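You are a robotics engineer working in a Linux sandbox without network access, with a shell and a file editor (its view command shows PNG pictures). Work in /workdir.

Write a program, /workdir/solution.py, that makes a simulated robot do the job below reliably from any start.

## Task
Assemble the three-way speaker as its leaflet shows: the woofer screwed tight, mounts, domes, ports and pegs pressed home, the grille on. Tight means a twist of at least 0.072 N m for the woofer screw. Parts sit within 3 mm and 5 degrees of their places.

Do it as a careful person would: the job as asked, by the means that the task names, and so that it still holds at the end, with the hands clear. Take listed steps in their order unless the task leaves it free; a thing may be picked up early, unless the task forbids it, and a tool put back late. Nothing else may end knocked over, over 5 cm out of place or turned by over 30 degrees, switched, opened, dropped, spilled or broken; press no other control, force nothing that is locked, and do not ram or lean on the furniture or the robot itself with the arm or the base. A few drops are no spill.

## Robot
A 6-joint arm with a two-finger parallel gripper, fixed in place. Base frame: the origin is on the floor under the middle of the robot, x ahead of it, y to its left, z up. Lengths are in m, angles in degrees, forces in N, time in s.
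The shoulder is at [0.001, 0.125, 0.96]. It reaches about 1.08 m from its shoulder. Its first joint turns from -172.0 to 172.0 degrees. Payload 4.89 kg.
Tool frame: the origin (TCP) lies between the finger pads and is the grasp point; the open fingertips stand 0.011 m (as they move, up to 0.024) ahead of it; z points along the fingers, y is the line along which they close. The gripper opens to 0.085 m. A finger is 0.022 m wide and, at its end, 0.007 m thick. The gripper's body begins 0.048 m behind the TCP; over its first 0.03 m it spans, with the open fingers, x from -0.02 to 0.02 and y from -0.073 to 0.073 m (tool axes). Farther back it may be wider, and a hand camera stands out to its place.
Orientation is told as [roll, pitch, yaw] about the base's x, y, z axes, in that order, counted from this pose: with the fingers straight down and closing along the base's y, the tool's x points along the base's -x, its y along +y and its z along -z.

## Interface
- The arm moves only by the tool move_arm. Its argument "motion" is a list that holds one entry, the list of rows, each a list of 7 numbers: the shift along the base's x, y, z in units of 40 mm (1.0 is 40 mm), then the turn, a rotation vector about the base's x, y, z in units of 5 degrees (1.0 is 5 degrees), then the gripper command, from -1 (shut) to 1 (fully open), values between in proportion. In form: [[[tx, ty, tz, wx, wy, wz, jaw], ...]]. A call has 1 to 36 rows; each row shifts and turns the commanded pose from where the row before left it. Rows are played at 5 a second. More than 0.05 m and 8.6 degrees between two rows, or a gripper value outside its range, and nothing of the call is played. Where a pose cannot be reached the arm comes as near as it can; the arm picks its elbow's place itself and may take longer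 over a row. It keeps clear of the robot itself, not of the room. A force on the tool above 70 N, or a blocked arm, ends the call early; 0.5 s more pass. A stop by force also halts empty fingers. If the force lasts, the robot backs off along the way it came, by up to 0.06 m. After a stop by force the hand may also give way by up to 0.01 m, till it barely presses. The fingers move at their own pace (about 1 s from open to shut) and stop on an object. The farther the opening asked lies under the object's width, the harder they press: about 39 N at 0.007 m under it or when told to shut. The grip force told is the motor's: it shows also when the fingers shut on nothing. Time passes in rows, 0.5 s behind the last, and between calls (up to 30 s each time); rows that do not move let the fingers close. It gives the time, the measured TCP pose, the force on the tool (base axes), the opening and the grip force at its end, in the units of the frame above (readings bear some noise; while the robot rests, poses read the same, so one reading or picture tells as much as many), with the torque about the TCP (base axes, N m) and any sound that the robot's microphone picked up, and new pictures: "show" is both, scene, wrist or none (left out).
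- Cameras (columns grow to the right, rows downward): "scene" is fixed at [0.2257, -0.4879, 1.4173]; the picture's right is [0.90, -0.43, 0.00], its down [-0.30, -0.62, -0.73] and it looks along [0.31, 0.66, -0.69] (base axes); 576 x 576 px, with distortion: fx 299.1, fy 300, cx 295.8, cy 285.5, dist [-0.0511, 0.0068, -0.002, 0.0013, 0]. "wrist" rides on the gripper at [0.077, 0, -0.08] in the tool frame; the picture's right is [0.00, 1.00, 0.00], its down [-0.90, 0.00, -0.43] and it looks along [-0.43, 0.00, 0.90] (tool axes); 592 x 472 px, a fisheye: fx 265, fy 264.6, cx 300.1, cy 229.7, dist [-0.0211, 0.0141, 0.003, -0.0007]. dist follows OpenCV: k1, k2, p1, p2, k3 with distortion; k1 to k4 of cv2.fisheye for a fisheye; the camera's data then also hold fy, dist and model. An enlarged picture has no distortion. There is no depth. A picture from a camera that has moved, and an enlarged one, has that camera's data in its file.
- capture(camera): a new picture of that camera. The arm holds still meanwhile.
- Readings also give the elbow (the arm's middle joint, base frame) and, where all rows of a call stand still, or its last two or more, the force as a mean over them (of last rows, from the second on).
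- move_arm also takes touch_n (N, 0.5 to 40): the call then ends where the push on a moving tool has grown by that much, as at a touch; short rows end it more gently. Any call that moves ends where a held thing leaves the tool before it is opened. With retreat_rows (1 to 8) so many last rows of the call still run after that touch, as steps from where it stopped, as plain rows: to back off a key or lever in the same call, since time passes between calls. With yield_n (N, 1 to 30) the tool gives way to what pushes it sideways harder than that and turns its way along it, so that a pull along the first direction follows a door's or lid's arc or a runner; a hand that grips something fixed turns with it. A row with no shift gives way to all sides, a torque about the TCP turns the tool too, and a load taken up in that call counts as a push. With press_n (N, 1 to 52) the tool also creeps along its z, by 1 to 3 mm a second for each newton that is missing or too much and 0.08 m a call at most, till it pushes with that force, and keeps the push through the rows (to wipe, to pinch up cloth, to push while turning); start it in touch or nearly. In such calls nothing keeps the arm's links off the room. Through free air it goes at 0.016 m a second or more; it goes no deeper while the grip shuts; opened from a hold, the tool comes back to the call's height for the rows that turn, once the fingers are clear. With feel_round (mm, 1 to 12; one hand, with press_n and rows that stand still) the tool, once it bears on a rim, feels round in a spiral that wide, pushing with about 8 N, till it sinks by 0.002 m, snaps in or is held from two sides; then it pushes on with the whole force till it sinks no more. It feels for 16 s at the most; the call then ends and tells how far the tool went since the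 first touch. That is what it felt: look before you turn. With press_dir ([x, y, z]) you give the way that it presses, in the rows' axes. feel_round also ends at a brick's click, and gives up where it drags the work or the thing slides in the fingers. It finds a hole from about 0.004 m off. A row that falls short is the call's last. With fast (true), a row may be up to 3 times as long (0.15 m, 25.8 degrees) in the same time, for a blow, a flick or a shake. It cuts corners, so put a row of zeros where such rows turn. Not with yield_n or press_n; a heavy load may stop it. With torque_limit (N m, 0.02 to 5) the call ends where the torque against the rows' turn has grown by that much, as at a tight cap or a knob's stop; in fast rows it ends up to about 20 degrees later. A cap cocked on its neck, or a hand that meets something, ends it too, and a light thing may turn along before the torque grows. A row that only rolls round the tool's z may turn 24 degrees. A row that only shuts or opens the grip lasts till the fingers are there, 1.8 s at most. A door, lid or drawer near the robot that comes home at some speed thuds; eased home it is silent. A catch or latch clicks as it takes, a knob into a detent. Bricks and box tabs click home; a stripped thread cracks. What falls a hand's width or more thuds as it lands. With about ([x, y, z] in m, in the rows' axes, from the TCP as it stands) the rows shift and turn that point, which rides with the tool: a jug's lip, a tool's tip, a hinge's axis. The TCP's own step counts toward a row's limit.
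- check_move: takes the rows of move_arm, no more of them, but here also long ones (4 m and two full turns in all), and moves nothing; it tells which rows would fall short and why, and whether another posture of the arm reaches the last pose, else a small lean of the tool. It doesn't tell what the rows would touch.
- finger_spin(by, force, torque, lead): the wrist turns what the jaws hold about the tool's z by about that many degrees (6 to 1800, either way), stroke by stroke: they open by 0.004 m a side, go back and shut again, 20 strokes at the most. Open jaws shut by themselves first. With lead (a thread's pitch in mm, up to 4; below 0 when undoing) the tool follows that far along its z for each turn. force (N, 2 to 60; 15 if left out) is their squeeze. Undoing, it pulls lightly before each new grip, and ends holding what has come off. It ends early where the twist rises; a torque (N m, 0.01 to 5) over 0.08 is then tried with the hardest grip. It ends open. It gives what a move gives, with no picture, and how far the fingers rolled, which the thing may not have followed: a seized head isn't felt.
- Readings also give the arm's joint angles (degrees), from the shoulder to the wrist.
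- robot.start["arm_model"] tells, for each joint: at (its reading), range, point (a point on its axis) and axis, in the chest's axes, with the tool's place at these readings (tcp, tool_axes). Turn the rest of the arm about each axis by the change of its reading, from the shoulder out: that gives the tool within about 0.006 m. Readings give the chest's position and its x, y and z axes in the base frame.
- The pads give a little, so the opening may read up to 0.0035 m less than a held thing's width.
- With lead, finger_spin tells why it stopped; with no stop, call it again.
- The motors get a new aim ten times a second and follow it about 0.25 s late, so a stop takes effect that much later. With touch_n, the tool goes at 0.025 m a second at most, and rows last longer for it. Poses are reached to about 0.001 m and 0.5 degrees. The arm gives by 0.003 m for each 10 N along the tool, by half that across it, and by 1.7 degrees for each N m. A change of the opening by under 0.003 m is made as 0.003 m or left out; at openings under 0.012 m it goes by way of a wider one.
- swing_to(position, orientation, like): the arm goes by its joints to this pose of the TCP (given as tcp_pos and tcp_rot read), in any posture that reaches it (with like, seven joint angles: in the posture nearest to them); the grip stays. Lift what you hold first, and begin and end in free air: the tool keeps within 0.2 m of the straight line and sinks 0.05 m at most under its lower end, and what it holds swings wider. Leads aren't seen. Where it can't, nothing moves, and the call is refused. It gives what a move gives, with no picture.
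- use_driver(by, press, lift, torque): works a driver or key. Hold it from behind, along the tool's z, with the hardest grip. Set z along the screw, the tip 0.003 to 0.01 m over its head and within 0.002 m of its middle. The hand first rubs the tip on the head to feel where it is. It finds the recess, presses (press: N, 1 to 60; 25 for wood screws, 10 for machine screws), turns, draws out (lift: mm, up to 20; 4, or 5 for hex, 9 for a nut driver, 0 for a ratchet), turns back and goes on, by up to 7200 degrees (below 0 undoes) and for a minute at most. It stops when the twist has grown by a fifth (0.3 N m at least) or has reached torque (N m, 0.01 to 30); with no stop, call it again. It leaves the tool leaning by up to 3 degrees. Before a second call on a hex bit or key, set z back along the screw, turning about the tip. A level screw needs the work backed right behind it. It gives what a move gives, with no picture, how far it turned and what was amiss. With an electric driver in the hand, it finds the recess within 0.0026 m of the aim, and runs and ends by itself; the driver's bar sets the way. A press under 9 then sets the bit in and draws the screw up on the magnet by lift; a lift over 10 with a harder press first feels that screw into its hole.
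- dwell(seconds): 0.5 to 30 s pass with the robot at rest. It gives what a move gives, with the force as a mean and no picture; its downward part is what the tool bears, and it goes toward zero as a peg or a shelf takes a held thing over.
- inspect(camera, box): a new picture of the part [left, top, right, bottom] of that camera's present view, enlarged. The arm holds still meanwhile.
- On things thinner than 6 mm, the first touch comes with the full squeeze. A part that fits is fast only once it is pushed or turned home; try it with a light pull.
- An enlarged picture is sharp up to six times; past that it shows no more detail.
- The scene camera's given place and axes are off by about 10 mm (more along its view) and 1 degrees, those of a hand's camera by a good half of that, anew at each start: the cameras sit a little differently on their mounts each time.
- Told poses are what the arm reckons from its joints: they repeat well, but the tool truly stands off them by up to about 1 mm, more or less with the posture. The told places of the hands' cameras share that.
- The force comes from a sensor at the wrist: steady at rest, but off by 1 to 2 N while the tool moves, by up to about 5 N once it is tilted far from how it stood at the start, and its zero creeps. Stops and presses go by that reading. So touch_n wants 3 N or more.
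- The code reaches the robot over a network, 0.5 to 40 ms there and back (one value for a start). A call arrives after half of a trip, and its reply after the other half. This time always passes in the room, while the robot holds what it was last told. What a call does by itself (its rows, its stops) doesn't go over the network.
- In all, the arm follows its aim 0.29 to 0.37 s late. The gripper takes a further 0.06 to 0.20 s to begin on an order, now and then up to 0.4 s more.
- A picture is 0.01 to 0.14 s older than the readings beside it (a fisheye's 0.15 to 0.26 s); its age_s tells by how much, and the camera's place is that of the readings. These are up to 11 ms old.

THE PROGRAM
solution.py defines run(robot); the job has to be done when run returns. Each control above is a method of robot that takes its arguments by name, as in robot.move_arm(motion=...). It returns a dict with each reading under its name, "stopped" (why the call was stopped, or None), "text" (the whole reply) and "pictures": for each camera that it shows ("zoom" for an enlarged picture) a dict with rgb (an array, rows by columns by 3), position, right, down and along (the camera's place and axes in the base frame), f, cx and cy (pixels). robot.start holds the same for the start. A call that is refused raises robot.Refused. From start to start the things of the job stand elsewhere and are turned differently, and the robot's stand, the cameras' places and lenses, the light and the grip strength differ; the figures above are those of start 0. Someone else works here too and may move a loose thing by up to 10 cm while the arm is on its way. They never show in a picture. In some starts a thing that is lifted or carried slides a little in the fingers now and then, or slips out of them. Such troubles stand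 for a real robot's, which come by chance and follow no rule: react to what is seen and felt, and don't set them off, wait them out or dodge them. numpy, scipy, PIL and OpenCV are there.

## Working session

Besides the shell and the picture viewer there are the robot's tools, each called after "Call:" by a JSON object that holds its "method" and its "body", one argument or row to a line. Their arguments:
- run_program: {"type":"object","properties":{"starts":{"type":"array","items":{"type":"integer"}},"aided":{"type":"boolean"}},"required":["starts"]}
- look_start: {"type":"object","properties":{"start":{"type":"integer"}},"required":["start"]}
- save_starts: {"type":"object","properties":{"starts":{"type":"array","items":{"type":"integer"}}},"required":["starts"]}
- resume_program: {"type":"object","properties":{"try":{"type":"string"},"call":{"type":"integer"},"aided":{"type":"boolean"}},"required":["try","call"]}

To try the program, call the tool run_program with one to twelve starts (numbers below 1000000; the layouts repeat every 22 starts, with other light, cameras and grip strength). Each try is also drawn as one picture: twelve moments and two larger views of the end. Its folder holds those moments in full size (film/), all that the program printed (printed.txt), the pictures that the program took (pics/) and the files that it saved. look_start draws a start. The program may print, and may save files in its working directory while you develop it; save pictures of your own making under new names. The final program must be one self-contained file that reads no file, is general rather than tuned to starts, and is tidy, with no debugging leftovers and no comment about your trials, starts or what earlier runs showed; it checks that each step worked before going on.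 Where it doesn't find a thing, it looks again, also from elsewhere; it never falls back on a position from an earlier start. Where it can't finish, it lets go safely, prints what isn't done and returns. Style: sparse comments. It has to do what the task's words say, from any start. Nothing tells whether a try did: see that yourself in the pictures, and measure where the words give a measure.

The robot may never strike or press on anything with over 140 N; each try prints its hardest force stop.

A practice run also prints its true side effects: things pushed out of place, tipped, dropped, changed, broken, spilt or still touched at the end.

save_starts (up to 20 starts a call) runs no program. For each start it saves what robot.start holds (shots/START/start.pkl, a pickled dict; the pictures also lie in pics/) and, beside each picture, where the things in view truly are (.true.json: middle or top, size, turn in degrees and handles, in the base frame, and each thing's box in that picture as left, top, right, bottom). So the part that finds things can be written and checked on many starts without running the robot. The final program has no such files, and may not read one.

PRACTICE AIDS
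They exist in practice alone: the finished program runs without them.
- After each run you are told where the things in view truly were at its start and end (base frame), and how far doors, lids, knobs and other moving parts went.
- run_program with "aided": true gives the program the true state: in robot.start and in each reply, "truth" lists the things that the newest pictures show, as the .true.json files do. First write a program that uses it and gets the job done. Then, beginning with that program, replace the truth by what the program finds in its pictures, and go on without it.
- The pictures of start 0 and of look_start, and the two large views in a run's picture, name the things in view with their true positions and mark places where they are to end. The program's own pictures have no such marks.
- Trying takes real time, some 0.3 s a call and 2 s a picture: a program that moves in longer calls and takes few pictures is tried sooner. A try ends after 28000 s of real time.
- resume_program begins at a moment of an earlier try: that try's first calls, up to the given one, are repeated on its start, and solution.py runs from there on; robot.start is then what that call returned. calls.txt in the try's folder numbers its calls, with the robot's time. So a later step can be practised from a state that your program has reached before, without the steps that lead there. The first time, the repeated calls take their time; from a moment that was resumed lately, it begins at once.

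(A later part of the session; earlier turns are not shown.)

```bash
cd /workdir && cat src/c_vision.py src/e_arm.py
```

```text
# ---------------------------------------------------------------- pictures and outline fitting

def told_camera(picture):
    return pose(axes(vec(*picture["along"]), vec(*picture["right"])), picture["position"])


def chroma(rgb):
    red, green, blue = cv2.split(np.log(cv2.GaussianBlur(rgb.astype(np.float32), (0, 0), 0.8) + 8))
    return green - red, green - blue


def mat_tint(pictures):
    """The chroma that the green mat has in one camera's pictures."""
    a, b = (np.concatenate([c.ravel() for c in part]) for part in zip(*(chroma(p["rgb"]) for p in pictures)))
    green = (a + b > 0.24) & (a > 0.09) & (b > 0.04)
    return (float(np.median(a[green])), float(np.median(b[green]))) if green.mean() > 0.01 else (0.19, 0.16)


@dataclass
class Lens:
    """How the hand camera differs from what is told of it."""
    tint: tuple
    correction: np.ndarray = field(default_factory=pose)
    gain: float = 1.0


class View:
    """A picture, the pose of its camera, and the part of it that is not hidden."""

    def __init__(self, picture, lens):
        self.rgb, self.lens = np.asarray(picture["rgb"]), lens
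        self.told = told_camera(picture)
        self.focal = vec(picture["f"], picture.get("fy", picture["f"]))
        self.centre = vec(picture["cx"], picture["cy"]) - 0.5
        self.fisheye = picture["dist"] if picture.get("model") == "fisheye" else None
        self.clear = np.pad(np.ones(np.array(self.rgb.shape[:2]) - 6, np.uint8), 3)
        if self.fisheye is not None:
            rows, columns = np.indices(self.clear.shape)
            self.clear[np.hypot(columns - self.centre[0], rows - self.centre[1]) > 1.06 * self.focal[0]] = 0
        self.slopes, self.colours = {}, {}

    @property
    def camera(self):
        return self.told @ self.lens.correction

    @property
    def eye(self):
        return self.camera[:3, 3]

    def project(self, points, lens=None):
        lens = lens or self.lens
        local = apply(inverse(self.told @ lens.correction), points)
        xy = local[..., :2] / np.maximum(local[..., 2:], 1e-4)
        if self.fisheye is not None:
            radius = np.maximum(norm(xy), 1e-9)
            theta = np.arctan(radius)
            xy = xy * (theta / radius * np.polyval([*self.fisheye[::-1], 1], theta ** 2))[..., None]
        return np.clip(xy * self.focal * lens.gain + self.centre, -5000, 5000)

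    def sees(self, points):
        return lookup(self.clear, self.project(points)) > 0

    def pixel_size(self, point):
        local = apply(inverse(self.camera), point)
        return (max(local[2], 1e-3) if self.fisheye is None else norm(local)) / self.focal[0]

    def cover(self, image, points, value):
        cv2.fillConvexPoly(image, cv2.convexHull(np.round(self.project(points)).astype(np.int32)), value)

    def colour(self, material):
        """How much each pixel looks like this material, from 0 to 255."""
        if (material, self.lens.tint) not in self.colours:
            a, b = (channel - offset for channel, offset in zip(chroma(self.rgb), self.lens.tint))
            mat = ramp(np.hypot(a, b), 0.1, 0.06)
            grey = ramp(a, -0.04, -0.11) * ramp(a, -0.33, -0.27) * ramp(b, 0.05, -0.02)
            daylight = (self.rgb[..., 1] * mat).sum() / mat.sum() if mat.mean() > 0.02 else 125
            shares = {"mat": mat, "grey": grey, "black": grey * ramp(self.rgb[..., 1] / daylight, 1.0, 0.8),
                      "steel": np.maximum(grey, 0.5 * (1 - mat)), "brass": ramp(b, 0.25, 0.6),
                      "walnut": ramp(a, -0.3, -0.44) * ramp(b, 0.3, 0.2),
                      "wood": ramp(a, -0.2, -0.28) * ramp(b, 0.03, 0.1)}
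            self.colours[material, self.lens.tint] = (255 * shares[material]).astype(np.uint8)
        return self.colours[material, self.lens.tint]

    def shows(self, material, points):
        return lookup(self.colour(material) * self.clear, self.project(points)) / np.float32(255)

    def slope(self, blur):
        """Derivatives along the columns and rows of brightness and two colour differences."""
        if blur not in self.slopes:
            rgb = cv2.GaussianBlur(self.rgb.astype(np.float32), (0, 0), blur)
            light = rgb.mean(2)
            scale = 260 / (light + 40)
            tones = np.dstack([130 * np.log(light + 40), (rgb[..., 0] - rgb[..., 1]) * scale,
                               (rgb[..., 2] - rgb[..., 1]) * scale * 0.6])
            self.slopes[blur] = [(cv2.Scharr(tones, -1, *order, scale=blur) / 2).astype(np.int16)
                                 for order in ((1, 0), (0, 1))]
        return self.slopes[blur]


class Edges:
    """The picture's edges along the normals of a model's outline."""

    def __init__(self, view, shape, T, reach, occluders=()):
        points, tangents = shape.outline(apply(inverse(T), view.eye))
        points, tangents = apply(T, points), tangents @ T[:3, :3].T
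        keep = view.sees(points)
        for other in occluders:
            keep[keep] = other.unhidden(points[keep], view.eye)
        self.view, self.points = view, points[keep]
        self.uv = view.project(self.points)
        self.normals = unit(view.project(self.points + 1e-4 * tangents[keep]) - self.uv)[:, ::-1] * vec(1, -1)
        self.step = 0.5 if reach < 12 else 1.0
        half = int(reach / self.step) + 2
        self.offsets = np.arange(-half, half + 1) * self.step
        spots = self.uv[:, None] + self.offsets[:, None] * self.normals[:, None]
        dx, dy = (lookup(d, spots) / 16 for d in view.slope(0.8 if reach < 12 else 1.2))
        nx, ny = self.normals[:, 0, None, None], self.normals[:, 1, None, None]
        self.strength = norm(dx * nx + dy * ny)
        peak = self.strength >= ndimage.maximum_filter1d(self.strength, 5, axis=1)
        peak[:, [0, -1]] = False
        clean = np.maximum(self.strength - norm(dy * nx - dx * ny) - 1, 0) * peak * lookup(view.clear, spots)
        within = int(max(1.5, 0.0008 / view.pixel_size(T[:3, 3])) / self.step)
        shadow = ndimage.minimum_filter1d(lookup(view.colour("mat"), spots), 2 * within + 1, axis=1) / 255
        self.weight = clean / (clean + 4) * (1 - 0.85 * shadow)

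    def rates(self, twists, pivot):
        """Pixels along the normals for a unit of each twist."""
        moves = twists[:, None, :3] + np.cross(twists[:, None, 3:], self.points - pivot)
        return dot(self.view.project(self.points + 1e-3 * moves) - self.uv, self.normals).T * 1e3

    def agreement(self, shifts, width):
        table = ndimage.gaussian_filter1d(self.weight, width / self.step, axis=1, mode="constant")
        table = np.minimum(table * 2.5 * width / self.step,
                           ndimage.maximum_filter1d(self.weight, int(4 * width / self.step) | 1, axis=1))
        table[:, [0, -1]] = 0
        index = np.clip((shifts - self.offsets[0]) / self.step + 0.5, 0, len(self.offsets) - 1).astype(int)
        return np.take_along_axis(table, index, 1).sum(0)

    def nearest(self, width):
        """For each outline point, the offset of the likeliest edge and its weight."""
        score = self.weight * np.exp(-0.5 * (self.offsets / width) ** 2)
        best, rows = score[:, 1:-1].argmax(1) + 1, np.arange(len(score))
        a, b, c = (self.strength[rows, best + k] for k in (-1, 0, 1))
        fraction = np.clip(0.5 * (a - c) / np.minimum(a - 2 * b + c, -1e-6), -0.5, 0.5)
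        return self.offsets[best] + fraction * self.step, self.weight[rows, best]


def freedoms(slides=(), turns=()):
    """Twists, each scaled to its expected size: slides in metres, turns in radians."""
    return np.array([np.r_[s, 0, 0, 0] for s in slides] + [np.r_[0, 0, 0, t] for t in turns], float)


def on_plane(slide, spin, rise, turns=()):
    return freedoms(np.diag([slide, slide, rise]), [UP * spin, *turns])


def twisted(T, twist, pivot):
    return shifted(swivelled(T, turn(twist[3:]), pivot), twist[:3])


def fit(shape, T, views, twists, occluders=(), pivot=None):
    """The pose near T at which the shape's outline lies on the pictures' edges, and the share that does."""
    pivot = apply(T, shape.middle) if pivot is None else pivot
    extent = norm(norm(twists[:, :3]) + shape.radius * norm(twists[:, 3:]))
    pixel = min((view.pixel_size(pivot) for view in views), default=1.0)
    random = np.random.default_rng(0)
    state = np.zeros(len(twists))

    def survey(reach):
        now = twisted(T, state @ twists, pivot)
        found = [Edges(view, shape, now, reach, occluders) for view in views]
        found = [edges for edges in found if len(edges.points)]
        return found, [edges.rates(twists, pivot + state @ twists[:, :3]) for edges in found]

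    spread = 1.0
    while spread * extent / pixel > 1.2:
        found, rates = survey(min(2.5 * spread * extent / pixel + 2, 150))
        if not found:
            return T, 0.0
        guesses, scatter = np.zeros((1, len(twists))), spread
        for _ in range(3):
            guesses = np.repeat(guesses, 1200 // len(guesses), 0)
            guesses = guesses + scatter * random.normal(size=guesses.shape)
            width = max(0.16 * scatter * extent / pixel, 0.8)
            score = sum(edges.agreement(rate @ guesses.T, width) for edges, rate in zip(found, rates))
            score = score - 0.004 * score.max() * ((state + guesses) ** 2).sum(1)
            guesses, scatter = guesses[np.argsort(-score)[:20]], scatter * 0.4
        state += guesses[0]
        spread *= 0.2
    for width in (2.0, 1.5, 1.2, 1.0):
        found, rates = survey(4)
        if not found:
            return T, 0.0
        offsets, weights = (np.concatenate(x) for x in zip(*(edges.nearest(width) for edges in found)))
        rate, change = np.vstack(rates), np.zeros(len(twists))
        for _ in range(4):
            trust = weights / (1 + ((offsets - rate @ change) / (0.6 * width)) ** 2)
            change = np.linalg.solve(rate.T @ (rate * trust[:, None]) + 4 * np.eye(len(twists)),
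                                     rate.T @ (trust * offsets) - 4 * state)
        state += change
    hits = (weights > 0.2) & (np.abs(offsets - rate @ change) < max(1.2, 0.00025 / pixel))
    return twisted(T, state @ twists, pivot), hits.sum() / max(len(hits), 40)


def calibrate(views, shape, T, doubt, height=None):
    """Corrects the views' lens from a level shape that they show from several sides; gives the shape's pose."""
    matches, lens = [], views[0].lens
    for view in views:
        if view.sees(apply(T, shape.curves[0])).mean() > 0.35:
            seen, quality = fit(shape, T, [view], freedoms(np.eye(3) * doubt, np.eye(3) * 0.012))
            if quality > 0.55:
                edges = Edges(view, shape, seen, 4)
                offsets, weights = edges.nearest(1.0)
                matches.append((view, apply(inverse(seen), edges.points), edges.uv + offsets[:, None] * edges.normals,
                                edges.normals * (weights * (np.abs(offsets) < 1.5))[:, None]))
    if len(matches) < 6:
        raise Trouble("the cabinet was not seen from enough sides")

    def unpack(x):
        return Lens(lens.tint, pose(turn(x[3:6]), x[:3]), 1 + x[6]), twisted(T, np.r_[x[7:10], 0, 0, x[10]], T[:3, 3])

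    def errors(x):
        guess, place = unpack(x)
        return np.concatenate([dot(view.project(apply(place, points), guess) - uv, normals)
                               for view, points, uv, normals in matches]
                              + [x[3:7] * 100, [] if height is None else np.full(400, (place[2, 3] - height) * 1000)])

    rough = least_squares(errors, np.zeros(11), x_scale=0.001).x
    best, T = unpack(least_squares(errors, rough, x_scale=0.001, loss="soft_l1", f_scale=0.3).x)
    lens.correction, lens.gain = best.correction, best.gain
    return T


# ---------------------------------------------------------------- the robot's own shape

CAMERA_MOUNT = pose(axes(vec(-0.4305, 0, 0.9026), vec(0, 1, 0)), vec(0.077, 0, -0.08))
PAD_WIDTH = 0.022


def fingertip(opening):
    """How far the fingertips stand ahead of the TCP."""
    return np.interp(opening, [0, 0.012, 0.02, 0.04, 0.06, 0.085], [0.0241, 0.0244, 0.0242, 0.0225, 0.0189, 0.0111])


@cache
def hand_balls(opening):
    """Centres and radii, in the tool's frame, of balls that fill the fingers and the hand."""
    half, tip = opening * 500, fingertip(opening) * 1000
    pad = [(x, y, 0, 0) for x in (-11, -5.5, 0, 5.5, 11) for y in (0, 7.2)]
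    pad += [(x, y, -z, 0) for x in (-11, 11) for y in (0, 7.2) for z in (5, 10, 16, 24)]
    pad += [(x, 3.6, -z, 3.6) for x in (-7.4, 0, 7.4) for z in (3.6, 9, 15, 22, 30)]
    carrier = [(x, y, -z, 0) for x in (-7, 0, 7) for y, z in ((12, 5.5), (13.7, 9), (13.7, 14), (13.7, 20), (13.7, 27))]
    joint = [(x, y, -z, 8) for x in (-5.5, 5.5) for y, z in ((7, 33), (14.5, 42), (24, 50))]
    finger = np.array(pad + carrier + joint) + (0, half, tip, 0)
    links = [np.linspace((x, half + 7, tip - 46, 9), (x, 13, -78, 9), 3) for x in (-12, 12)]
    links.append(np.linspace((0, half + 24, tip - 54, 14), (0, max(54, 44 + half / 2.2), -82, 14), 3))
    side = np.vstack([finger, *links])
    palm = [(0, y, z, 23) for y in (-22, 0, 22) for z in (-68, -88)]
    body = [(0, 0, -z, 42) for z in (118, 145, 172, 200)] + [(79, 0, -96, 23), (52, 0, -106, 12), (-35, 0, -97, 25)]
    balls = np.vstack([side, side * (1, -1, 1, 1), palm, body]) / 1000
    return balls[:, :3], balls[:, 3]


def hide_hand(view, opening):
    tool = view.told @ inverse(CAMERA_MOUNT)
    points, radii = hand_balls(round(opening, 4))
    cube = np.array(list(product((-1, 1), repeat=3)))
    boxes = apply(tool, points)[:, None] + (0.85 * radii[:, None, None] + 0.0015) * cube @ tool[:3, :3].T
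    in_pad = radii < 0.004
    for side in (1, -1):
        view.cover(view.clear, boxes[(radii == 0) & (points[:, 1] * side > 0)].reshape(-1, 3), 0)
        view.cover(view.clear, boxes[~in_pad & (radii < 0.015) & (points[:, 1] * side > 0)
                                     & (points[:, 2] > -0.1)].reshape(-1, 3), 0)
    view.cover(view.clear, apply(tool, cube * (0.022, 0.075, 0.03) + (0, 0, -0.076)), 0)


class Kinematics:
    LIMITS = np.array([[-168, 168], [-93, 110], [14, 158], [-62, 268], [15, 165], [-171, 171]]) * DEGREE
    BALL_RADII = np.repeat([0.052, 0.05, 0.05, 0.052, 0.06], [2, 3, 3, 6, 1])

    def __init__(self, start):
        model = start["arm_model"]
        points, spindles = np.array(model["point"]), np.array(model["axis"])
        across = unit(spindles[1])
        self.base = points[0] + np.array(start["chest position"])
        self.upper = norm(np.cross(points[3] - points[1], across))
        self.fore = norm(np.cross(points[4] - points[3], across))
        self.offset = (points[5] - points[0]) @ across
        self.link = abs((points[6] - points[5]) @ spindles[5])
        self.hand = abs((np.array(model["tcp"]) - points[5]) @ spindles[6])

    def solve(self, T):
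        """Joint angles for tool poses, and which of the poses can be reached."""
        x, z = T[..., :3, 0], T[..., :3, 2]
        wrist = T[..., :3, 3] - self.hand * z - self.base
        radius = np.maximum(norm(wrist[..., :2]), self.offset)
        q1 = wrap(azimuth(wrist) - np.arcsin(self.offset / radius))
        out, across = heading(q1), heading(q1 + math.pi / 2)
        link = unit(np.cross(z, across))
        a, h = dot(wrist - self.link * link, out), (wrist - self.link * link)[..., 2]
        bend = np.clip((a * a + h * h - self.upper ** 2 - self.fore ** 2) / (2 * self.upper * self.fore), -1, 1)
        q3 = np.arccos(bend)
        q2 = np.arctan2(a, h) - np.arctan2(self.fore * np.sin(q3), self.upper + self.fore * bend)
        q4 = q2 + q3 + np.arctan2(link[..., 2], dot(link, out))
        q6 = np.arctan2(dot(np.cross(x, link), z), -dot(link, x))
        joints = np.stack([q1, q2, q3, q4, angle_between(z, across), q6], -1)
        within = (joints > self.LIMITS[:, 0]) & (joints < self.LIMITS[:, 1])
        return joints, within.all(-1) & (radius > 0.3)

    def chain(self, joints):
        q1, q2, q3, q4, q5, q6 = np.moveaxis(joints[..., None], -2, 0)
        out, across = heading(q1[..., 0]), heading(q1[..., 0] + math.pi / 2)
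        upper, fore, link = (out * np.sin(a) + UP * np.cos(a) for a in (q2, q2 + q3, q2 + q3 - q4 + math.pi / 2))
        z = np.cross(across, link) * np.sin(q5) + across * np.cos(q5)
        elbow = self.base + self.upper * upper
        inner = elbow + self.fore * fore
        middle = inner + self.offset * across
        outer = middle + self.link * link
        x = -link * np.cos(q6) - np.cross(z, link) * np.sin(q6)
        return pose(axes(z, x), outer + self.hand * z), (elbow, inner, middle, outer), (across, link, z)

    def forward(self, joints):
        return self.chain(joints)[0]

    def path(self, stops):
        """Tool poses, one for each row, that lead by the joints through these poses or as near as can be."""
        joints, path = self.solve(np.array(stops))[0], []
        joints[1:-1] = np.clip(joints[1:-1], *self.LIMITS.T)
        for a, b in zip(joints, joints[1:]):
            fine = self.forward(np.linspace(a, b, 25))
            shift, angle = gap(fine[:-1], fine[1:])
            effort = np.r_[0, np.cumsum(np.maximum(shift / 0.046, angle / (8 * DEGREE)))]
            if effort[-1] > 0.01:
                marks = np.linspace(0, effort[-1], math.ceil(effort[-1]) + 1)
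                shares = np.interp(marks, effort, np.linspace(0, 1, 25))
                path += list(self.forward(a + np.r_[shares[1:], 1][:, None] * (b - a)))
        return np.array(path + [stops[-1]])

    def balls(self, joints):
        """Centres of balls that fill the wrist and the forearm."""
        _, (elbow, inner, middle, outer), (across, link, z) = self.chain(joints)
        centres = [outer - 0.015 * z, outer + 0.03 * z, middle - 0.015 * link, middle + 0.02 * link,
                   middle + 0.055 * link, inner - 0.015 * across, inner + 0.03 * across, inner + 0.08 * across]
        return np.stack(centres + [inner + (elbow - inner) * k / 7 for k in range(1, 8)], -2)
```

```bash
cd /workdir && cat src/f_bench.py
```

```text
# ---------------------------------------------------------------- what is on the bench

def grid(xs, ys, zs):
    return np.stack(np.meshgrid(xs, ys, zs, indexing="ij"), -1)


@cache
def templates(kind, rest):
    """The cell size, the height of the outline, and (yaw, kernel) of a kind seen from above."""
    shape, T = kind.shape, kind.rests[rest]
    lying = abs(T[2, 2]) < 0.7
    cell, margin = np.clip(shape.radius / 12, 0.001, 0.004), max(0.003, 0.1 * min(shape.width, 0.1))
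    span = np.arange(-int((shape.radius + margin) / cell), int((shape.radius + margin) / cell) + 1) * cell
    skin, middle = apply(T, shape.skin), apply(T, shape.middle)
    spread = norm(skin[:, :2] - middle[:2])
    height = middle[2] if lying else skin[spread > 0.85 * spread.max(), 2].max()
    period, steps = (2 * math.pi, 20) if lying else (2 * math.pi / max(shape.symmetry, 1), 1)
    if shape.symmetry:
        steps = int(period * shape.radius / 0.018) + 1
    levels = np.linspace(0, 2 * middle[2], 13) if isinstance(shape, Lathe) else [height - 0.001]
    points, kernels = grid(span, span, levels), []
    for yaw in np.arange(steps) * period / steps:
        distance = shape.distance(apply(inverse(spun(yaw) @ shifted(T, -level(middle))), points)).min(-1)
        inside, around = distance <= 0.0002, (distance > cell / 2) & (distance < margin + cell / 2)
        kernels.append((yaw, (inside / inside.sum() - around / around.sum()).astype(np.float32)))
    return cell, height, kernels


def landing(eye, points, height):
    """Where the lines of sight through these points meet a level plane."""
    return eye + (points - eye) * ((eye[2] - height) / np.maximum(eye[2] - points[..., 2:], 1e-6))


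def sightings(kind, rest, view, support, overhang=None):
    """(pose, score) of the places where a picture looks like this kind resting on the support."""
    cell, height, kernels = templates(kind, rest)
    below = view.eye[2] - support(view.eye[None])[0]
    middle = view.eye + view.camera[:3, 2] * below / max(-view.camera[2, 2], 0.4)
    extent = min(400 * view.pixel_size(middle), 0.8)
    span = np.linspace(-extent, extent, 40)
    coarse = grid(middle[0] + span, middle[1] + span, middle[2:]).reshape(-1, 3)
    coarse = coarse[view.sees(coarse)]
    if not len(coarse):
        return []
    low, high = coarse.min(0) - kind.shape.radius, coarse.max(0) + kind.shape.radius
    spots = grid(np.arange(low[0], high[0], cell), np.arange(low[1], high[1], cell), [0.0])[:, :, 0]
    spots[..., 2] = support(spots)
    image = view.shows(kind.colour, spots + UP * height)
    if image.sum() < 0.3 * (kernels[0][1] > 0).sum():
        return []
    floor = image * overhang(view, spots + UP * height) if overhang else 0 * image
    scores = np.array([cv2.filter2D(image - floor, -1, kernel, borderType=cv2.BORDER_CONSTANT)
                       + (0.55 * cv2.filter2D(floor, -1, np.maximum(kernel, 0)) if floor.any() else 0)
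                       for _, kernel in kernels])
    best, which = scores.max(0), scores.argmax(0)
    peaks = np.argwhere((best > 0.3) & (best >= ndimage.maximum_filter(best, len(kernels[0][1]) // 3 | 1)))
    T = shifted(kind.rests[rest], -level(apply(kind.rests[rest], kind.shape.middle)))
    return [(spun(kernels[which[i, j]][0], spots[i, j]) @ T, best[i, j]) for i, j in peaks]


def find_cabinet(views):
    """The cabinet's pose, at whatever height the bench is."""
    found = []
    for view, height in product(views, np.arange(0.6, 0.9, 0.03)):
        seen = sightings(CABINET, 0, view, lambda spots: np.full(spots.shape[:-1], height))
        found += [(T, score, view) for T, score in seen]
    fits = []
    for T, _, view in sorted(found, key=second, reverse=True)[:8]:
        for half_turn in (0, math.pi):
            fits.append(fit(CABINET.shape, T @ spun(half_turn), [view], on_plane(0.01, 0.05, 0.02)))
    T, quality = max(fits, key=second, default=(None, 0))
    return T if quality > 0.65 else None


def share_of(material, points, views):
    return float(np.median([view.shows(material, points).sum() / max(view.sees(points).sum(), 1) for view in views]))


def match_colour(thing, views, twists):
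    """The pose near the thing's own at which the most of it has its colour in all the pictures."""
    arms, random = thing.skin[::len(thing.skin) // 80 + 1] - thing.centre, np.random.default_rng(0)
    states = np.zeros((1, len(twists)))
    for scatter in (1, 0.5, 0.25, 0.12):
        states = np.repeat(states, 600 // len(states), 0)
        states = states + scatter * random.normal(size=states.shape)
        moves = states @ twists
        points = apply(pose(turn(moves[:, 3:]), thing.centre + moves[:, :3]), arms)
        score = sum(np.where(view.sees(points), view.shows(thing.kind.colour, points), 0.7).mean(1) for view in views)
        states = states[np.argsort(0.004 * dot(states, states) - score)[:15]]
    return twisted(thing.T, states[0] @ twists, thing.centre)


class Bench:
    """The bench top, the things on it that are recognised, and the space that the others may fill."""
    CELL, SPAN, TALLEST = 0.006, 0.78, 0.33

    def __init__(self, cabinet, base, views):
        self.cabinet, self.things, self.base, self.top = cabinet, [cabinet], base, cabinet.T[2, 3]
        span = np.arange(-0.9, 0.9, 0.01)
        spots = grid(cabinet.T[0, 3] + span, cabinet.T[1, 3] + span, [self.top])[:, :, 0]
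        votes = sum(view.shows("mat", spots) for view in views)
        labels, _ = ndimage.label(ndimage.binary_opening(votes > 1.5, np.ones((3, 3))))
        mat = spots[labels == np.bincount(labels[labels > 0]).argmax()]
        corners = cv2.boxPoints(cv2.minAreaRect(mat[:, :2].astype(np.float32)))
        along = max(corners[1] - corners[0], corners[2] - corners[1], key=norm)
        back = unit(vec(-along[1], along[0], 0))
        back *= np.sign(back @ (cabinet.centre - base))
        front, rear = np.percentile((mat - cabinet.T[:3, 3]) @ back, [0.1, 99.9])
        self.frame = pose(axes(UP, np.cross(back, UP)), cabinet.T[:3, 3] + back * front)
        self.depth = rear - front
        self.origin = vec(-self.SPAN, -0.06, 0)
        self.voxels = grid(*(np.arange(low, high, self.CELL) for low, high in
                             zip(self.origin, (self.SPAN, self.depth + 0.03, self.TALLEST + 0.06))))
        self.filled = self.field = None
        self.refuted = []

    def move_cabinet(self, T):
        change = T @ inverse(self.cabinet.T)
        for thing in self.things:
            if thing.seat is not None or thing is self.cabinet:
                thing.T = change @ thing.T

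    def holds(self, points, margin=0.0):
        local = apply(inverse(self.frame), points)
        return (local[..., 1] > margin) & (local[..., 1] < self.depth - margin) & (np.abs(local[..., 0]) < self.SPAN)

    def overhang(self, view, points):
        """Which of the points are seen against the floor."""
        return apply(inverse(self.frame), landing(view.eye, points, self.top))[..., 1] < 0.003

    def spots(self, pitch, margin=0.0):
        """A grid over the bench top."""
        local = grid(np.arange(-self.SPAN, self.SPAN, pitch), np.arange(margin, self.depth - margin, pitch), [0.0])
        return apply(self.frame, local.reshape(-1, 3))

    def tiles(self):
        """The middles of patches that together cover the bench round the cabinet, in an order to visit them."""
        spots = self.spots(0.01)
        spots = spots[(norm(spots - self.cabinet.centre) < 0.6) & (norm(level(spots - self.base)) < 1.08)]
        tiles, _ = kmeans2(spots, len(spots) // 500 + 1, 30, minit="++", seed=1)
        bearings = wrap(azimuth(tiles - self.base) - azimuth(self.cabinet.centre - self.base))
        return list(tiles[np.argsort(np.where(norm(level(tiles - self.base)) > 0.8, bearings, 9 - bearings))])

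    def seated(self, kind):
        return [thing for thing in self.things if thing.kind is kind and thing.seat is not None]

    def loose(self, kind):
        return [thing for thing in self.things if thing.kind is kind and thing.seat is None]

    def board_under(self, points, skip=None):
        """The height of the bench, or of the board, under these points."""
        heights = np.full(points.shape[:-1], self.top)
        for thing in self.things:
            if isinstance(thing.kind.shape, Board) and thing is not skip:
                x, y, _ = np.moveaxis(np.abs(apply(inverse(thing.T), points)), -1, 0)
                over = (x < thing.kind.shape.half[0]) & (y < thing.kind.shape.half[1])
                heights[over] = np.maximum(heights[over], thing.T[2, 3] + thing.kind.shape.height)
        return heights

    def look_through(self, view, points, *images):
        """Which points are seen against the bench, which against the bare mat, and the images' values there."""
        mat = cv2.erode((view.colour("mat") > 127).astype(np.uint8), np.ones((2, 2), np.uint8))
        layers = np.dstack([view.clear, mat, *images]).astype(np.float32)
        clear, mat, *values = lookup(layers, np.round(view.project(points))).T
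        behind, seen = landing(view.eye, points, self.top), (clear > 0) & (points[:, 2] < view.eye[2])
        told = seen & (apply(inverse(self.frame), behind)[:, 1] > 0.015)
        return told, seen & (mat > 0) & self.holds(behind, -0.02), *values

    def carve(self, views):
        """Keeps as clutter the space through which no picture shows the mat or a recognised thing."""
        points = apply(self.frame, self.voxels.reshape(-1, 3))
        left = np.flatnonzero(self.voxels[..., 2].ravel() < self.TALLEST)
        balance = np.zeros(len(points), np.int8)
        for view in views:
            known = np.zeros(view.clear.shape, np.float32)
            for thing in sorted(self.things, key=lambda thing: thing.centre[2]):
                if view.sees(thing.skin).any():
                    view.cover(known, thing.skin, float(thing.skin[:, 2].max()))
            here = points[left]
            told, empty, known = self.look_through(view, here, cv2.dilate(known, np.ones((5, 5), np.uint8)))
            balance[left] += np.where(known > 0, -1 * (here[:, 2] > known), 1).astype(np.int8) * told
            left = left[~empty]
        filled = np.zeros(self.voxels.shape[:3], bool)
        filled.flat[left] = balance[left] >= 2
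        footprint = ndimage.binary_opening(filled[..., 1:3].all(-1), np.ones((2, 2)))
        labels, _ = ndimage.label(filled & ndimage.binary_dilation(footprint)[..., None])
        self.filled = (labels > 0) & np.isin(labels, labels[footprint, 1])
        self.filled |= self.voxels[..., 1] > self.depth
        self.measure_clutter()

    def trim(self, view):
        """Drops the clutter through which a picture shows the mat."""
        cells = self.filled & (self.voxels[..., 1] < self.depth)
        self.filled[cells] = ~self.look_through(view, apply(self.frame, self.voxels[cells]))[1]
        self.measure_clutter()

    def unclutter(self, things):
        """Drops the small heaps of clutter that have turned out to be these things."""
        labels, _ = ndimage.label(self.filled)
        spots = apply(self.frame, self.voxels[self.filled])
        away = np.min([norm(level(spots - thing.centre)) - thing.kind.shape.radius for thing in things], 0)
        self.filled &= np.isin(labels, labels[self.filled][away > 0.03])
        self.measure_clutter()

    def measure_clutter(self):
        self.field = ((ndimage.distance_transform_edt(~self.filled) - 0.5) * self.CELL).astype(np.float32)

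    def clearance(self, points, radii, skip=(), cap=0.02):
        """For each row of balls, the least gap to the clutter and the things; the bench top is left out."""
        index = (apply(inverse(self.frame), points).reshape(-1, 3) - self.origin) / self.CELL
        gaps = ndimage.map_coordinates(self.field, index.T, order=1, mode="nearest")
        radii = np.broadcast_to(radii, points.shape[:-1]).ravel()
        gaps = np.minimum(gaps + np.maximum(-index[:, 1], 0) * self.CELL - radii, cap)
        flat = points.reshape(-1, 3)
        low = np.flatnonzero(flat[:, 2] - radii < self.top + 0.14)
        spots, reach = flat[low].astype(np.float32), (radii[low] + cap).astype(np.float32)
        for thing in self.things:
            if thing not in skip:
                offsets = spots - thing.centre.astype(np.float32)
                near = low[np.einsum("ij,ij->i", offsets, offsets) < (reach + thing.kind.shape.radius) ** 2]
                gaps[near] = np.minimum(gaps[near], thing.distance(flat[near]) - radii[near])
        return gaps.reshape(points.shape[:-1]).min(-1)

    def best_views(self, thing, views, count=3):
        others = [other for other in self.things if other is not thing]
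        probes = thing.skin[::max(len(thing.kind.shape.skin) // 24, 1)]
        ranked = []
        for view in views:
            shown = view.sees(probes)
            for other in others if shown.any() else ():
                shown &= other.unhidden(probes + UP * 0.002, view.eye)
            if shown.mean() > 0.4:
                ranked.append((view.pixel_size(thing.centre) / shown.mean() ** 2, len(ranked), view))
        return [view for cost, _, view in sorted(ranked)[:count] if cost < 3 * min(ranked)[0]]

    def neighbours(self, thing, margin=0.0):
        return [other for other in self.things if other is not thing
                and norm(other.centre - thing.centre) < other.kind.shape.radius + thing.kind.shape.radius + margin]

    def perched(self, thing):
        return thing.lying and self.board_under(thing.skin, thing).max() > self.top + 0.005

    def refit(self, thing, views, slide, spin, afresh=False):
        """Fits a resting thing to the pictures; gives its pose and the share of its outline that was found."""
        shape, starts = thing.kind.shape, [thing.T]
        twists = on_plane(slide, spin if thing.lying or shape.symmetry else 1e-6, 1e-6)
        wider = on_plane(0.15 * shape.radius, 0.15, 1e-6)
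        ray, across = unit(views[0].eye - thing.centre), unit(np.cross(UP, thing.T[:3, 2]))
        if self.perched(thing):
            twists = np.vstack([twists, freedoms([ray * 0.0015], [across * 0.08])])
            wider = np.vstack([wider, freedoms([ray * 0.008], [across * 0.25])])
        if afresh and thing.lying:
            starts.append(match_colour(thing, views, wider))
            starts += [swivelled(T, turn(math.pi * unit(UP - T[:3, 2] * T[2, 2])), apply(T, shape.middle)) for T in starts]
        T, quality = max((fit(shape, T, views, twists, self.neighbours(thing, 0.06)) for T in starts), key=second)
        sunk = max(self.top - apply(T, shape.skin)[:, 2].min(), 0)
        return shifted(T, ray * sunk / max(ray[2], 0.5)), quality

    def footing(self, thing, views):
        """How much of what surrounds a thing is the mat or a board."""
        around = thing.centre + 1.15 * thing.kind.shape.radius * heading(np.arange(0, 6.28, 0.2))
        on_board = np.mean(self.board_under(around, thing) > self.top + 0.005)
        return max(share_of("mat", around, views), on_board * self.perched(thing))

    def overlaps(self, thing):
        return any((other.distance(thing.skin) < -0.002).mean() > 0.12 or norm(other.centre - thing.centre) < 0.006
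                   for other in self.neighbours(thing))

    def missing(self, kind):
        return kind.count - sum(thing.kind is kind for thing in self.things)

    def matches(self, kind, rest, views):
        """(thing, score) for the likeliest places of a kind in the pictures."""
        small, radius = kind.shape.width < 0.03, kind.shape.radius
        seen = [(T, score, view) for view in views if (view.fisheye is None) == small
                for T, score in sightings(kind, rest, view, self.board_under, self.overhang)]
        least_quality, least_footing = (0.18, 0.55) if kind is SCREW else (0.42, 0.1)
        tried, budget = [centre for other, centre in self.refuted if other is kind], 2 * self.missing(kind) + 5
        for T, score, view in sorted(seen, key=second, reverse=True):
            thing = Thing(kind, T)
            if (any(norm(thing.centre - centre) < 0.7 * radius for centre in tried) or not self.holds(thing.centre, -0.01)
                    or self.footing(thing, [view]) < least_footing or self.overlaps(thing)):
                continue
            thing.views = [view] + [other for other in self.best_views(thing, views) if other is not view][:2]
            slide, spin = 0.0008 + 0.03 * radius, min(0.1, 0.005 / radius)
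            thing.T, quality = self.refit(thing, thing.views, slide, spin)
            if thing.lying and quality > 0.12 and share_of(kind.colour, thing.skin, thing.views) > 0.2:
                thing.T, quality = self.refit(thing, thing.views, slide, spin, afresh=True)
            footing, remote = self.footing(thing, thing.views), max(norm(thing.centre - self.cabinet.centre) - 0.5, 0)
            likeness = share_of(kind.colour, thing.skin, thing.views)
            DEBUG.detail(kind.name, thing.centre, round(score, 2), round(quality, 2), round(footing, 2), round(likeness, 2))
            if quality > least_quality and footing > least_footing and likeness > 0.3:
                yield thing, score + quality - (1 - footing) * (kind is SCREW) - 2 * remote
            tried.append(thing.centre)
            budget -= 1
            if not budget:
                return

    def detect(self, kinds, views, rest=0):
        """Adds the best matches of these kinds to the things, as far as any are missing."""
        found = [entry for kind in kinds if self.missing(kind) and rest < len(kind.rests)
                 for entry in self.matches(kind, rest, views)]
        for thing, _ in sorted(found, key=second, reverse=True):
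            if self.missing(thing.kind) and not self.overlaps(thing):
                self.things.append(thing)
```

```bash
cd /workdir && cat src/g_plan.py
```

```text
# ---------------------------------------------------------------- planning

HOVER = 0.06
STEEPEST = 68 * DEGREE
SPINS = np.arange(24) * 15 * DEGREE
# Spots on the pads, in mm from their side and from their tip, and the cost of so small a bite.
BITES = {11: 0, 7: 0.08, 4.5: 0.25, 3.7: 0.4, 3: 0.55, 2.4: 0.9}
USUAL_SPOTS = [(11, bite) for bite in (11, 7, 4.5, 3.7, 3)] + [(bite, bite) for bite in (7, 4.5, 3)]
ALL_SPOTS = list(product((11, 7, 4.5, 3, 2.4), (7, 4.5, 3.7, 3, 2.4)))


@dataclass(eq=False)
class Grasp:
    G: np.ndarray               # the tool's pose in the thing's frame
    width: float
    opening: float
    cost: float


def pad_on(point, rotation, opening, across=0.0, depth=0.0):
    """The tool pose that has a spot of the pads, counted from the middle of their tips, at this point."""
    return pose(rotation, point - rotation @ vec(across, 0, fingertip(opening) - depth))


def tilted(angle):
    """The hand leaning by this angle; its camera is on the lower side where the angle is positive."""
    return turn(vec(0, -angle, 0)) @ FINGERS_DOWN


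def lowest_point(tool, opening):
    points, radii = hand_balls(opening)
    return (apply(tool, points)[..., 2] - radii).min(-1)


def way_out(tools):
    """The steepest way up that lies in the plane of the pads."""
    closing = tools[..., :3, 1]
    return unit(UP - closing * closing[..., 2:])


def symmetries(shape):
    return spun(np.arange(shape.symmetry) * 2 * math.pi / shape.symmetry if shape.symmetry else SPINS)


def endwise_holds(kind):
    """(point, width, rotation, cost, contacts) for taking a lying part by its two ends, also somewhat askew."""
    shape = kind.shape
    for side, skew, tilt in product((90, -90), (0, 9, -9, 17, -17, 26, -26), np.arange(-7, 8) * 7.5):
        rotation = kind.rests[0][:3, :3].T @ turn(UP * (side + skew) * DEGREE) @ tilted(tilt * DEGREE)
        closing = rotation[:, 1]
        low, high = (sign * (shape.profile @ (norm(closing[:2]), sign * closing[2])).max() / 1000 for sign in (-1, 1))
        point = shape.middle + closing * ((low + high) / 2 - shape.middle @ closing)
        ends = shape.middle + np.outer((-1, 1), kind.rests[0][0, :3] * shape.height / 2)
        yield point, round(float(high - low), 4), rotation, 0.4 + 0.02 * abs(skew), ends


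@cache
def grasps(kind, awkward=False):
    """Grasps that suit the fitting of a part, or awkward ones that will do to fetch it out of a corner."""
    shape, turned = kind.shape, isinstance(kind.shape, Lathe)
    tilts = np.arange(-21, 22) * 7.5 * DEGREE if turned else np.arange(-7, 8) * 6 * DEGREE
    twirls = SPINS[:6] if shape.symmetry == 4 else [0.0]
    grips = [*kind.grips, *kind.spare_grips] if awkward else kind.grips
    holds = [(UP * height, width, turn(UP * twirl) @ tilted(tilt), 0.3 * (tilt < -0.2), [UP * height])
             for (height, width), tilt, twirl in product(grips, tilts, twirls)]
    if awkward and turned and shape.height > shape.width:
        holds += endwise_holds(kind)
    spots = sorted({(side * (11 - edge), depth, BITES[edge] + BITES[depth])
                    for (edge, depth), side in product(ALL_SPOTS if awkward else USUAL_SPOTS, (1, -1))})
    found = []
    for (point, width, rotation, cost, contacts), (slack, slack_cost) in product(holds, ((0.011, 0), (0.005, 0.7))):
        opening = round(width + slack, 4)
        Gs = np.array([pad_on(point, rotation, width, across / 1000, depth / 1000) for across, depth, _ in spots])
        shut, spread = ((shape.distance(apply(Gs, points)) - radii).min(1)
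                        for points, radii in map(hand_balls, (width, opening)))
        x, _, z = np.moveaxis(apply(inverse(Gs), contacts), -1, 0)
        bite = np.minimum(PAD_WIDTH / 2 - np.abs(x), fingertip(width) - z).min(1)
        found += [Grasp(G, width, opening, cost + slack_cost + spot[2])
                  for G, spot, free in zip(Gs, spots, (spread > 0.0012) & (shut > -0.0008) & (bite > 0.001)) if free]
    return found


def blindness(grasp):
    """The cost of a grasp with which the camera sees the part's hole too nearly edge on."""
    eye = (grasp.G @ CAMERA_MOUNT)[:3, 3]
    return 3 * ramp(angle_between(eye, UP), 66 * DEGREE, 86 * DEGREE)


class Planner:
    def __init__(self, kinematics, bench):
        self.kinematics, self.bench = kinematics, bench

    def gaps(self, tools, joints, opening, skip=(), load=None, cap=0.01):
        """For each tool pose, how near the hand, its load and the wrist come to anything but the bench top."""
        points, radii = hand_balls(opening)
        if load is not None:
            points, radii = np.vstack([points, load]), np.r_[radii, np.zeros(len(load))]
        points = np.concatenate([apply(tools, points), self.kinematics.balls(joints)], 1)
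        radii = np.r_[radii, self.kinematics.BALL_RADII]
        return self.bench.clearance(points, radii, skip, cap), (points[..., 2] - radii).min(1) - self.bench.top

    def prices(self, tools, openings, skip=(), touching=False, rise=HOVER):
        """The cost of working at each tool pose with the fingers at these openings; infinite where it can't be."""
        shape, tools = tools.shape[:-2], tools.reshape(-1, 4, 4)
        costs = np.full(len(tools), np.inf)
        lean = angle_between(tools[:, :3, 2], -UP)
        joints, ok = self.kinematics.solve(tools)
        ok &= (lean < STEEPEST) & self.kinematics.solve(shifted(tools, rise * way_out(tools)))[1]
        floor = -0.0003 if touching else 0.001
        ok[ok] = lowest_point(tools[ok], min(openings)) > self.bench.top + floor
        costs[ok] = (0.5 * (lean / (45 * DEGREE)) ** 2 + 0.6 * ramp(joints[:, 2], 35 * DEGREE, 14 * DEGREE)
                     + 2 * np.abs(tools[:, 2, 1]))[ok]
        for opening in sorted(openings, reverse=True):
            for part in np.array_split(np.flatnonzero(ok), ok.sum() // 1500 + 1) if ok.any() else ():
                around, above = self.gaps(tools[part], joints[part], opening, skip, cap=0.006)
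                ok[part] = (around > 0.0004) & (above > floor)
                costs[part] += (0.6 * ramp(around, 0.006, 0.0004) + 0.6 * ramp(around, 0.0018, 0.0004)
                                + 0.2 * ramp(above, 0.003, 0.001) * (not touching))
        return np.where(ok, costs, np.inf).reshape(shape)

    def table(self, options, poses, thing, rise=HOVER):
        """Prices for each of these grasps with the thing at each of these poses."""
        costs = np.full((len(options), len(poses)), np.inf)
        for openings in {(grasp.width, grasp.opening) for grasp in options}:
            rows = [k for k, grasp in enumerate(options) if (grasp.width, grasp.opening) == openings]
            tools = poses @ np.array([options[k].G for k in rows])[:, None]
            costs[rows] = self.prices(tools, openings, [thing], thing.kind is SCREW, rise)
        return costs

    def effort(self, A, tools):
        travel = np.abs(self.kinematics.solve(tools)[0] - self.kinematics.solve(A)[0])
        return 0.08 * travel.max(-1) + 0.02 * travel.sum(-1)

    def picks(self, thing, here, awkward=False):
        """(grasp, cost, the thing's pose as the grasp has it) for every way of taking a thing, cheapest first."""
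        options, T = grasps(thing.kind, awkward), thing.T
        if thing.lying:
            T = pose(axes(T[:3, 2], -UP), T[:3, 3])
        poses = T @ symmetries(thing.kind.shape)
        costs = self.table(options, poses, thing) + self.effort(here, poses @ np.array([g.G for g in options])[:, None])
        found = [(grasp, row.min() + grasp.cost, poses[row.argmin()]) for grasp, row in zip(options, costs)]
        return sorted((entry for entry in found if np.isfinite(entry[1])), key=second)

    def seatings(self, kind, seat):
        """The poses in which a part may be let go over its seat, and the cost of each."""
        poses = [self.bench.cabinet.T @ pose(position=seat + UP * rise) @ symmetries(kind.shape) for rise in kind.release]
        return np.concatenate(poses), np.repeat(0.8 * np.arange(len(poses)), len(poses[0]))

    def transfer(self, thing, picks, targets, target_costs):
        """The cheapest (pick, cost, target) that takes a thing to one of the target poses, or None."""
        best = None
        for first in range(0, len(picks), 40):
            batch = picks[first:first + 40]
            if best and batch[0][1] > best[1]:
                break
            costs = self.table([pick[0] for pick in batch], targets, thing, thing.kind.travel + 0.02) + target_costs
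            for (grasp, cost, start), row in zip(batch, costs):
                if np.isfinite(row.min()):
                    row = row + cost + self.effort(start @ grasp.G, targets @ grasp.G)
                    if not best or row.min() < best[1]:
                        best = (grasp, cost, start), row.min(), targets[row.argmin()]
        return best

    def parking(self, thing, count=6):
        """Free places on the bench, within easy reach and not far from the thing."""
        bench, radius = self.bench, thing.kind.shape.radius
        spots = bench.spots(0.02, radius + 0.02)
        room = bench.clearance(spots[:, None] + UP * 0.012, radius, [thing], cap=0.08)
        costs = (-25 * room + 2 * norm(spots - thing.centre) + 3 * norm(spots - bench.cabinet.centre)
                 + 4 * np.abs(norm(level(spots - bench.base)) - 0.66))
        costs[(room < 0.012) | (norm(level(spots - thing.centre)) < 0.03)] = np.inf
        while count and np.isfinite(costs.min()):
            spot, count = spots[costs.argmin()], count - 1
            costs[norm(spots - spot) < 0.07] = np.inf
            yield spot

    def restings(self, kind, spot):
        """Poses in which a part can be put down at a spot, its top toward the robot first."""
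        toward = azimuth(self.bench.base - spot)
        for rest in kind.rests[:1 if kind.rests[0][2, 2] < 0.7 else 2]:
            rest = shifted(rest, -level(apply(rest, kind.shape.middle)))
            for yaw in (0, 45, -45, 90, -90) if kind.shape.symmetry or rest[2, 2] < 0.7 else (0,):
                yield spun(toward + yaw * DEGREE, spot + UP * 0.0005) @ rest

    def direct(self, thing, seat, here):
        picks = [(grasp, cost + blindness(grasp), T) for grasp, cost, T in self.picks(thing, here)]
        return self.transfer(thing, sorted(picks, key=second), *self.seatings(thing.kind, seat))

    def relay(self, thing, picks, seat=None):
        """A transfer to a free place; with a seat, its cost includes that of going on from there to the seat."""
        plans, before = [], thing.T
        for spot in self.parking(thing) if picks else ():
            for T in self.restings(thing.kind, spot):
                poses = T @ symmetries(thing.kind.shape)
                plan = self.transfer(thing, picks[:40], poses, np.zeros(len(poses)))
                if plan and seat is None:
                    return plan
                if plan:
                    thing.T = T
                    onward, thing.T = self.direct(thing, seat, plan[2] @ plan[0][0].G), before
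                    plans += [(plan[0], 0.5 * plan[1] + onward[1], plan[2])] if onward else []
            if len(plans) > 3:
                break
        return min(plans, key=second, default=None)

    def course(self, thing, seat, here, patience):
        """The next transfer for a thing and whether it leads to the seat; a relay has to save more than `patience`."""
        plan = self.direct(thing, seat, here)
        if plan and plan[1] < 2.5 + patience:
            return plan, True
        picks = self.picks(thing, here)
        if not picks or picks[0][1] > 1.5:
            picks = self.picks(thing, here, awkward=True)
        relay = self.relay(thing, picks, seat)
        return (plan, True) if plan and (not relay or plan[1] < relay[1] + patience) else (relay, False)

    def shove(self, thing, here):
        """The tool poses between which the shut fingers push a thing out into the open."""
        bench, options = self.bench, []
        G = np.array([pad_on(np.zeros(3), tilted(tilt), 0.0, across)
                      for tilt, across in product(vec(0, 12, -12, 20, -20, 30, -30) * DEGREE, vec(0, 4, -4, 7, -7) / 1000)])
        heights = bench.top + 0.0012 - lowest_point(G, 0.0)
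        G = shifted(G, UP * heights[:, None])[heights < min(thing.centre[2], bench.top + 0.007) - 0.0005]
        for yaw, length in product(np.arange(120) * 3 * DEGREE, (0.025, 0.045, 0.065)):
            way = heading(yaw + math.pi / 2)
            track = thing.skin + way * np.linspace(0.005, length, 6)[:, None, None]
            room = bench.clearance(track, 0.0, [thing], cap=0.025)
            if room.min() > -0.0005 and bench.holds(track[-1], 0.02).all():
                rear = ((thing.centre - thing.skin) @ way).max() + 0.014
                stops = level(thing.centre) + way * np.linspace(-rear - 0.005, length - rear, 4)[:, None]
                tools = spun(yaw, stops)[:, None] @ G
                costs = self.prices(tools, [0.0], [thing]).max(0) + self.effort(here, tools[0]) - 200 * room[-1]
                costs += 10 * length + 20 * max(norm(level(stops[-1] - bench.base)) - 0.85, 0)
                options.append((tools[[0, -1], costs.argmin()], costs.min()))
        options = sorted((option for option in options if np.isfinite(option[1])), key=second)
        if not options:
            raise Trouble(f"the {thing.kind.name} cannot be got at")
        return next((tools for tools, _ in options[:60:4] if self.frees(thing, tools)), options[0][0])

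    def frees(self, thing, tools):
        """Whether a thing can be taken once it has been pushed from one tool pose to the other."""
        before, push = thing.T, (tools[1] - tools[0])[:3, 3]
        thing.T = shifted(before, push - 0.005 * unit(push))
        picks, thing.T = self.picks(thing, tools[1], awkward=True), before
        return bool(picks) and picks[0][1] < 2.2

    def viewpoint(self, target, distance, here, opening, skip=(), load=None, unlike=None):
        """A tool pose from which the camera has a clear view of the target."""
        rays = np.array([UP * math.cos(tilt) + heading(bearing) * math.sin(tilt)
                         for tilt, bearing in product(vec(8, 22, 36, 50) * DEGREE, SPINS[::2])])
        sight = target + rays[:, None] * np.linspace(0.03, distance, 14)[:, None]
        costs = 1.5 * angle_between(rays, UP) + 3 * (self.bench.clearance(sight, 0.004, skip) < 0)
        if unlike is not None:
            costs += 2.5 * ramp(angle_between(rays, unlike - target), 35 * DEGREE, 15 * DEGREE)
        cameras = pose(axes(-rays[:, None], heading(SPINS[::2])), (target + rays * distance)[:, None])
        tools = (cameras @ inverse(CAMERA_MOUNT)).reshape(-1, 4, 4)
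        joints, ok = self.kinematics.solve(tools)
        ok &= np.minimum(*self.gaps(tools, joints, opening, skip, load, cap=0.03)) > 0.02
        costs = np.where(ok, np.repeat(costs, cameras.shape[1]) + 2 * self.effort(here, tools), np.inf)
        if not ok.any():
            raise Trouble("no place to look from")
        return tools[costs.argmin()]

    def route(self, A, B, opening, skip=(), load=None, upright=None):
        """The tool's poses, row by row, on a free way from A to B; `upright` is a tool axis to keep near plumb."""
        def raised(T, height, pull):
            return shifted(T, UP * max(height - T[2, 3], 0) + pull * unit(level(self.bench.base - T[:3, 3])))

        def least_gaps(tools):
            return np.minimum(*self.gaps(tools, self.kinematics.solve(tools)[0], opening, skip, load, cap=0.035))

        heights = self.bench.top + vec(0.1, 0.14, 0.18, 0.23, 0.29, 0.36, 0.44)
        ways = [[A, B]] + [[A, raised(A, h, 0), raised(B, h, 0), B] for h in heights]
        ways += [[A, raised(A, min(h, A[2, 3] + 0.04), 0), raised(A, h, pull), raised(B, h, pull),
                  raised(B, min(h, B[2, 3] + 0.04), 0), B] for pull, h in product((0.06, 0.14, 0.25), heights)]
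        ends, judged = least_gaps(np.array([A, B])), []
        for way in ways:
            path = self.kinematics.path(way)
            gaps = least_gaps(path)
            away = [norm(path[:, :3, 3] - T[:3, 3]) + 0.1 * gap(path, T)[1] for T in (A, B)]
            near_ends = np.minimum(*(end - 0.3 * abs(end) - 0.001 + 0.2 * run for end, run in zip(ends, away)))
            margin = np.where(gaps >= near_ends, 0.03, gaps).min()
            if upright is not None and angle_between(path[:, :3, :3] @ upright, UP).max() > 25 * DEGREE:
                margin = min(margin, 0.006)
            if margin > 0.022:
                return path
            judged.append((path, margin))
        path, margin = max(judged, key=second)
        if margin < 0.004:
            raise Trouble("no free way")
        return path

    def bearing(self, frames, opening, here, skip=()):
        """The tool pose in which the fingertips bear on the origin of one of these level frames."""
        G = np.array([pad_on(np.zeros(3), tilted(tilt), opening, np.sign(tilt) * PAD_WIDTH / 2)
                      for tilt in vec(0, 12, -12, 22, -22, 32, -32, 42, -42) * DEGREE])
        tools = (frames @ G[:, None]).reshape(-1, 4, 4)
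        costs = (self.prices(shifted(tools, UP * 0.003), [opening], skip, rise=0.035) + self.effort(here, tools)
                 + 3 * angle_between(tools[:, :3, 2], -UP))
        if not np.isfinite(costs.min()):
            raise Trouble("the fingertips cannot be brought to bear")
        return tools[costs.argmin()]

    def stroke(self, screw, foot, opening):
        """The tool pose, fingertips at a screw's foot, from which it turns the farthest clockwise, and how far."""
        yaws, options = -np.arange(48) * 7.5 * DEGREE, []
        for tilt in vec(0, 6, -6, 10, -10, 14, -14, 19, -19, 24, -24) * DEGREE:
            G = pad_on(np.zeros(3), tilted(tilt), opening, np.sign(tilt) * (PAD_WIDTH / 2 - 0.0025))
            tools = spun(yaws, foot - UP * lowest_point(G, opening)) @ G
            free = np.isfinite(self.prices(shifted(tools, UP * 0.0025), [opening], [screw], rise=0.025))
            runs = [np.argmin(np.r_[np.roll(free, -first), False]) for first in range(len(free))]
            sweep = (max(runs) - 1) * 7.5 * DEGREE
            options.append(((tools[np.argmax(runs)], sweep), min(sweep, 2.0) - 2.5 * abs(tilt) - 9 * (sweep < 0.5)))
        (tool, sweep), _ = max(options, key=second)
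        if sweep < 0.5:
            raise Trouble("the screw cannot be reached to turn it")
        return tool, sweep
```

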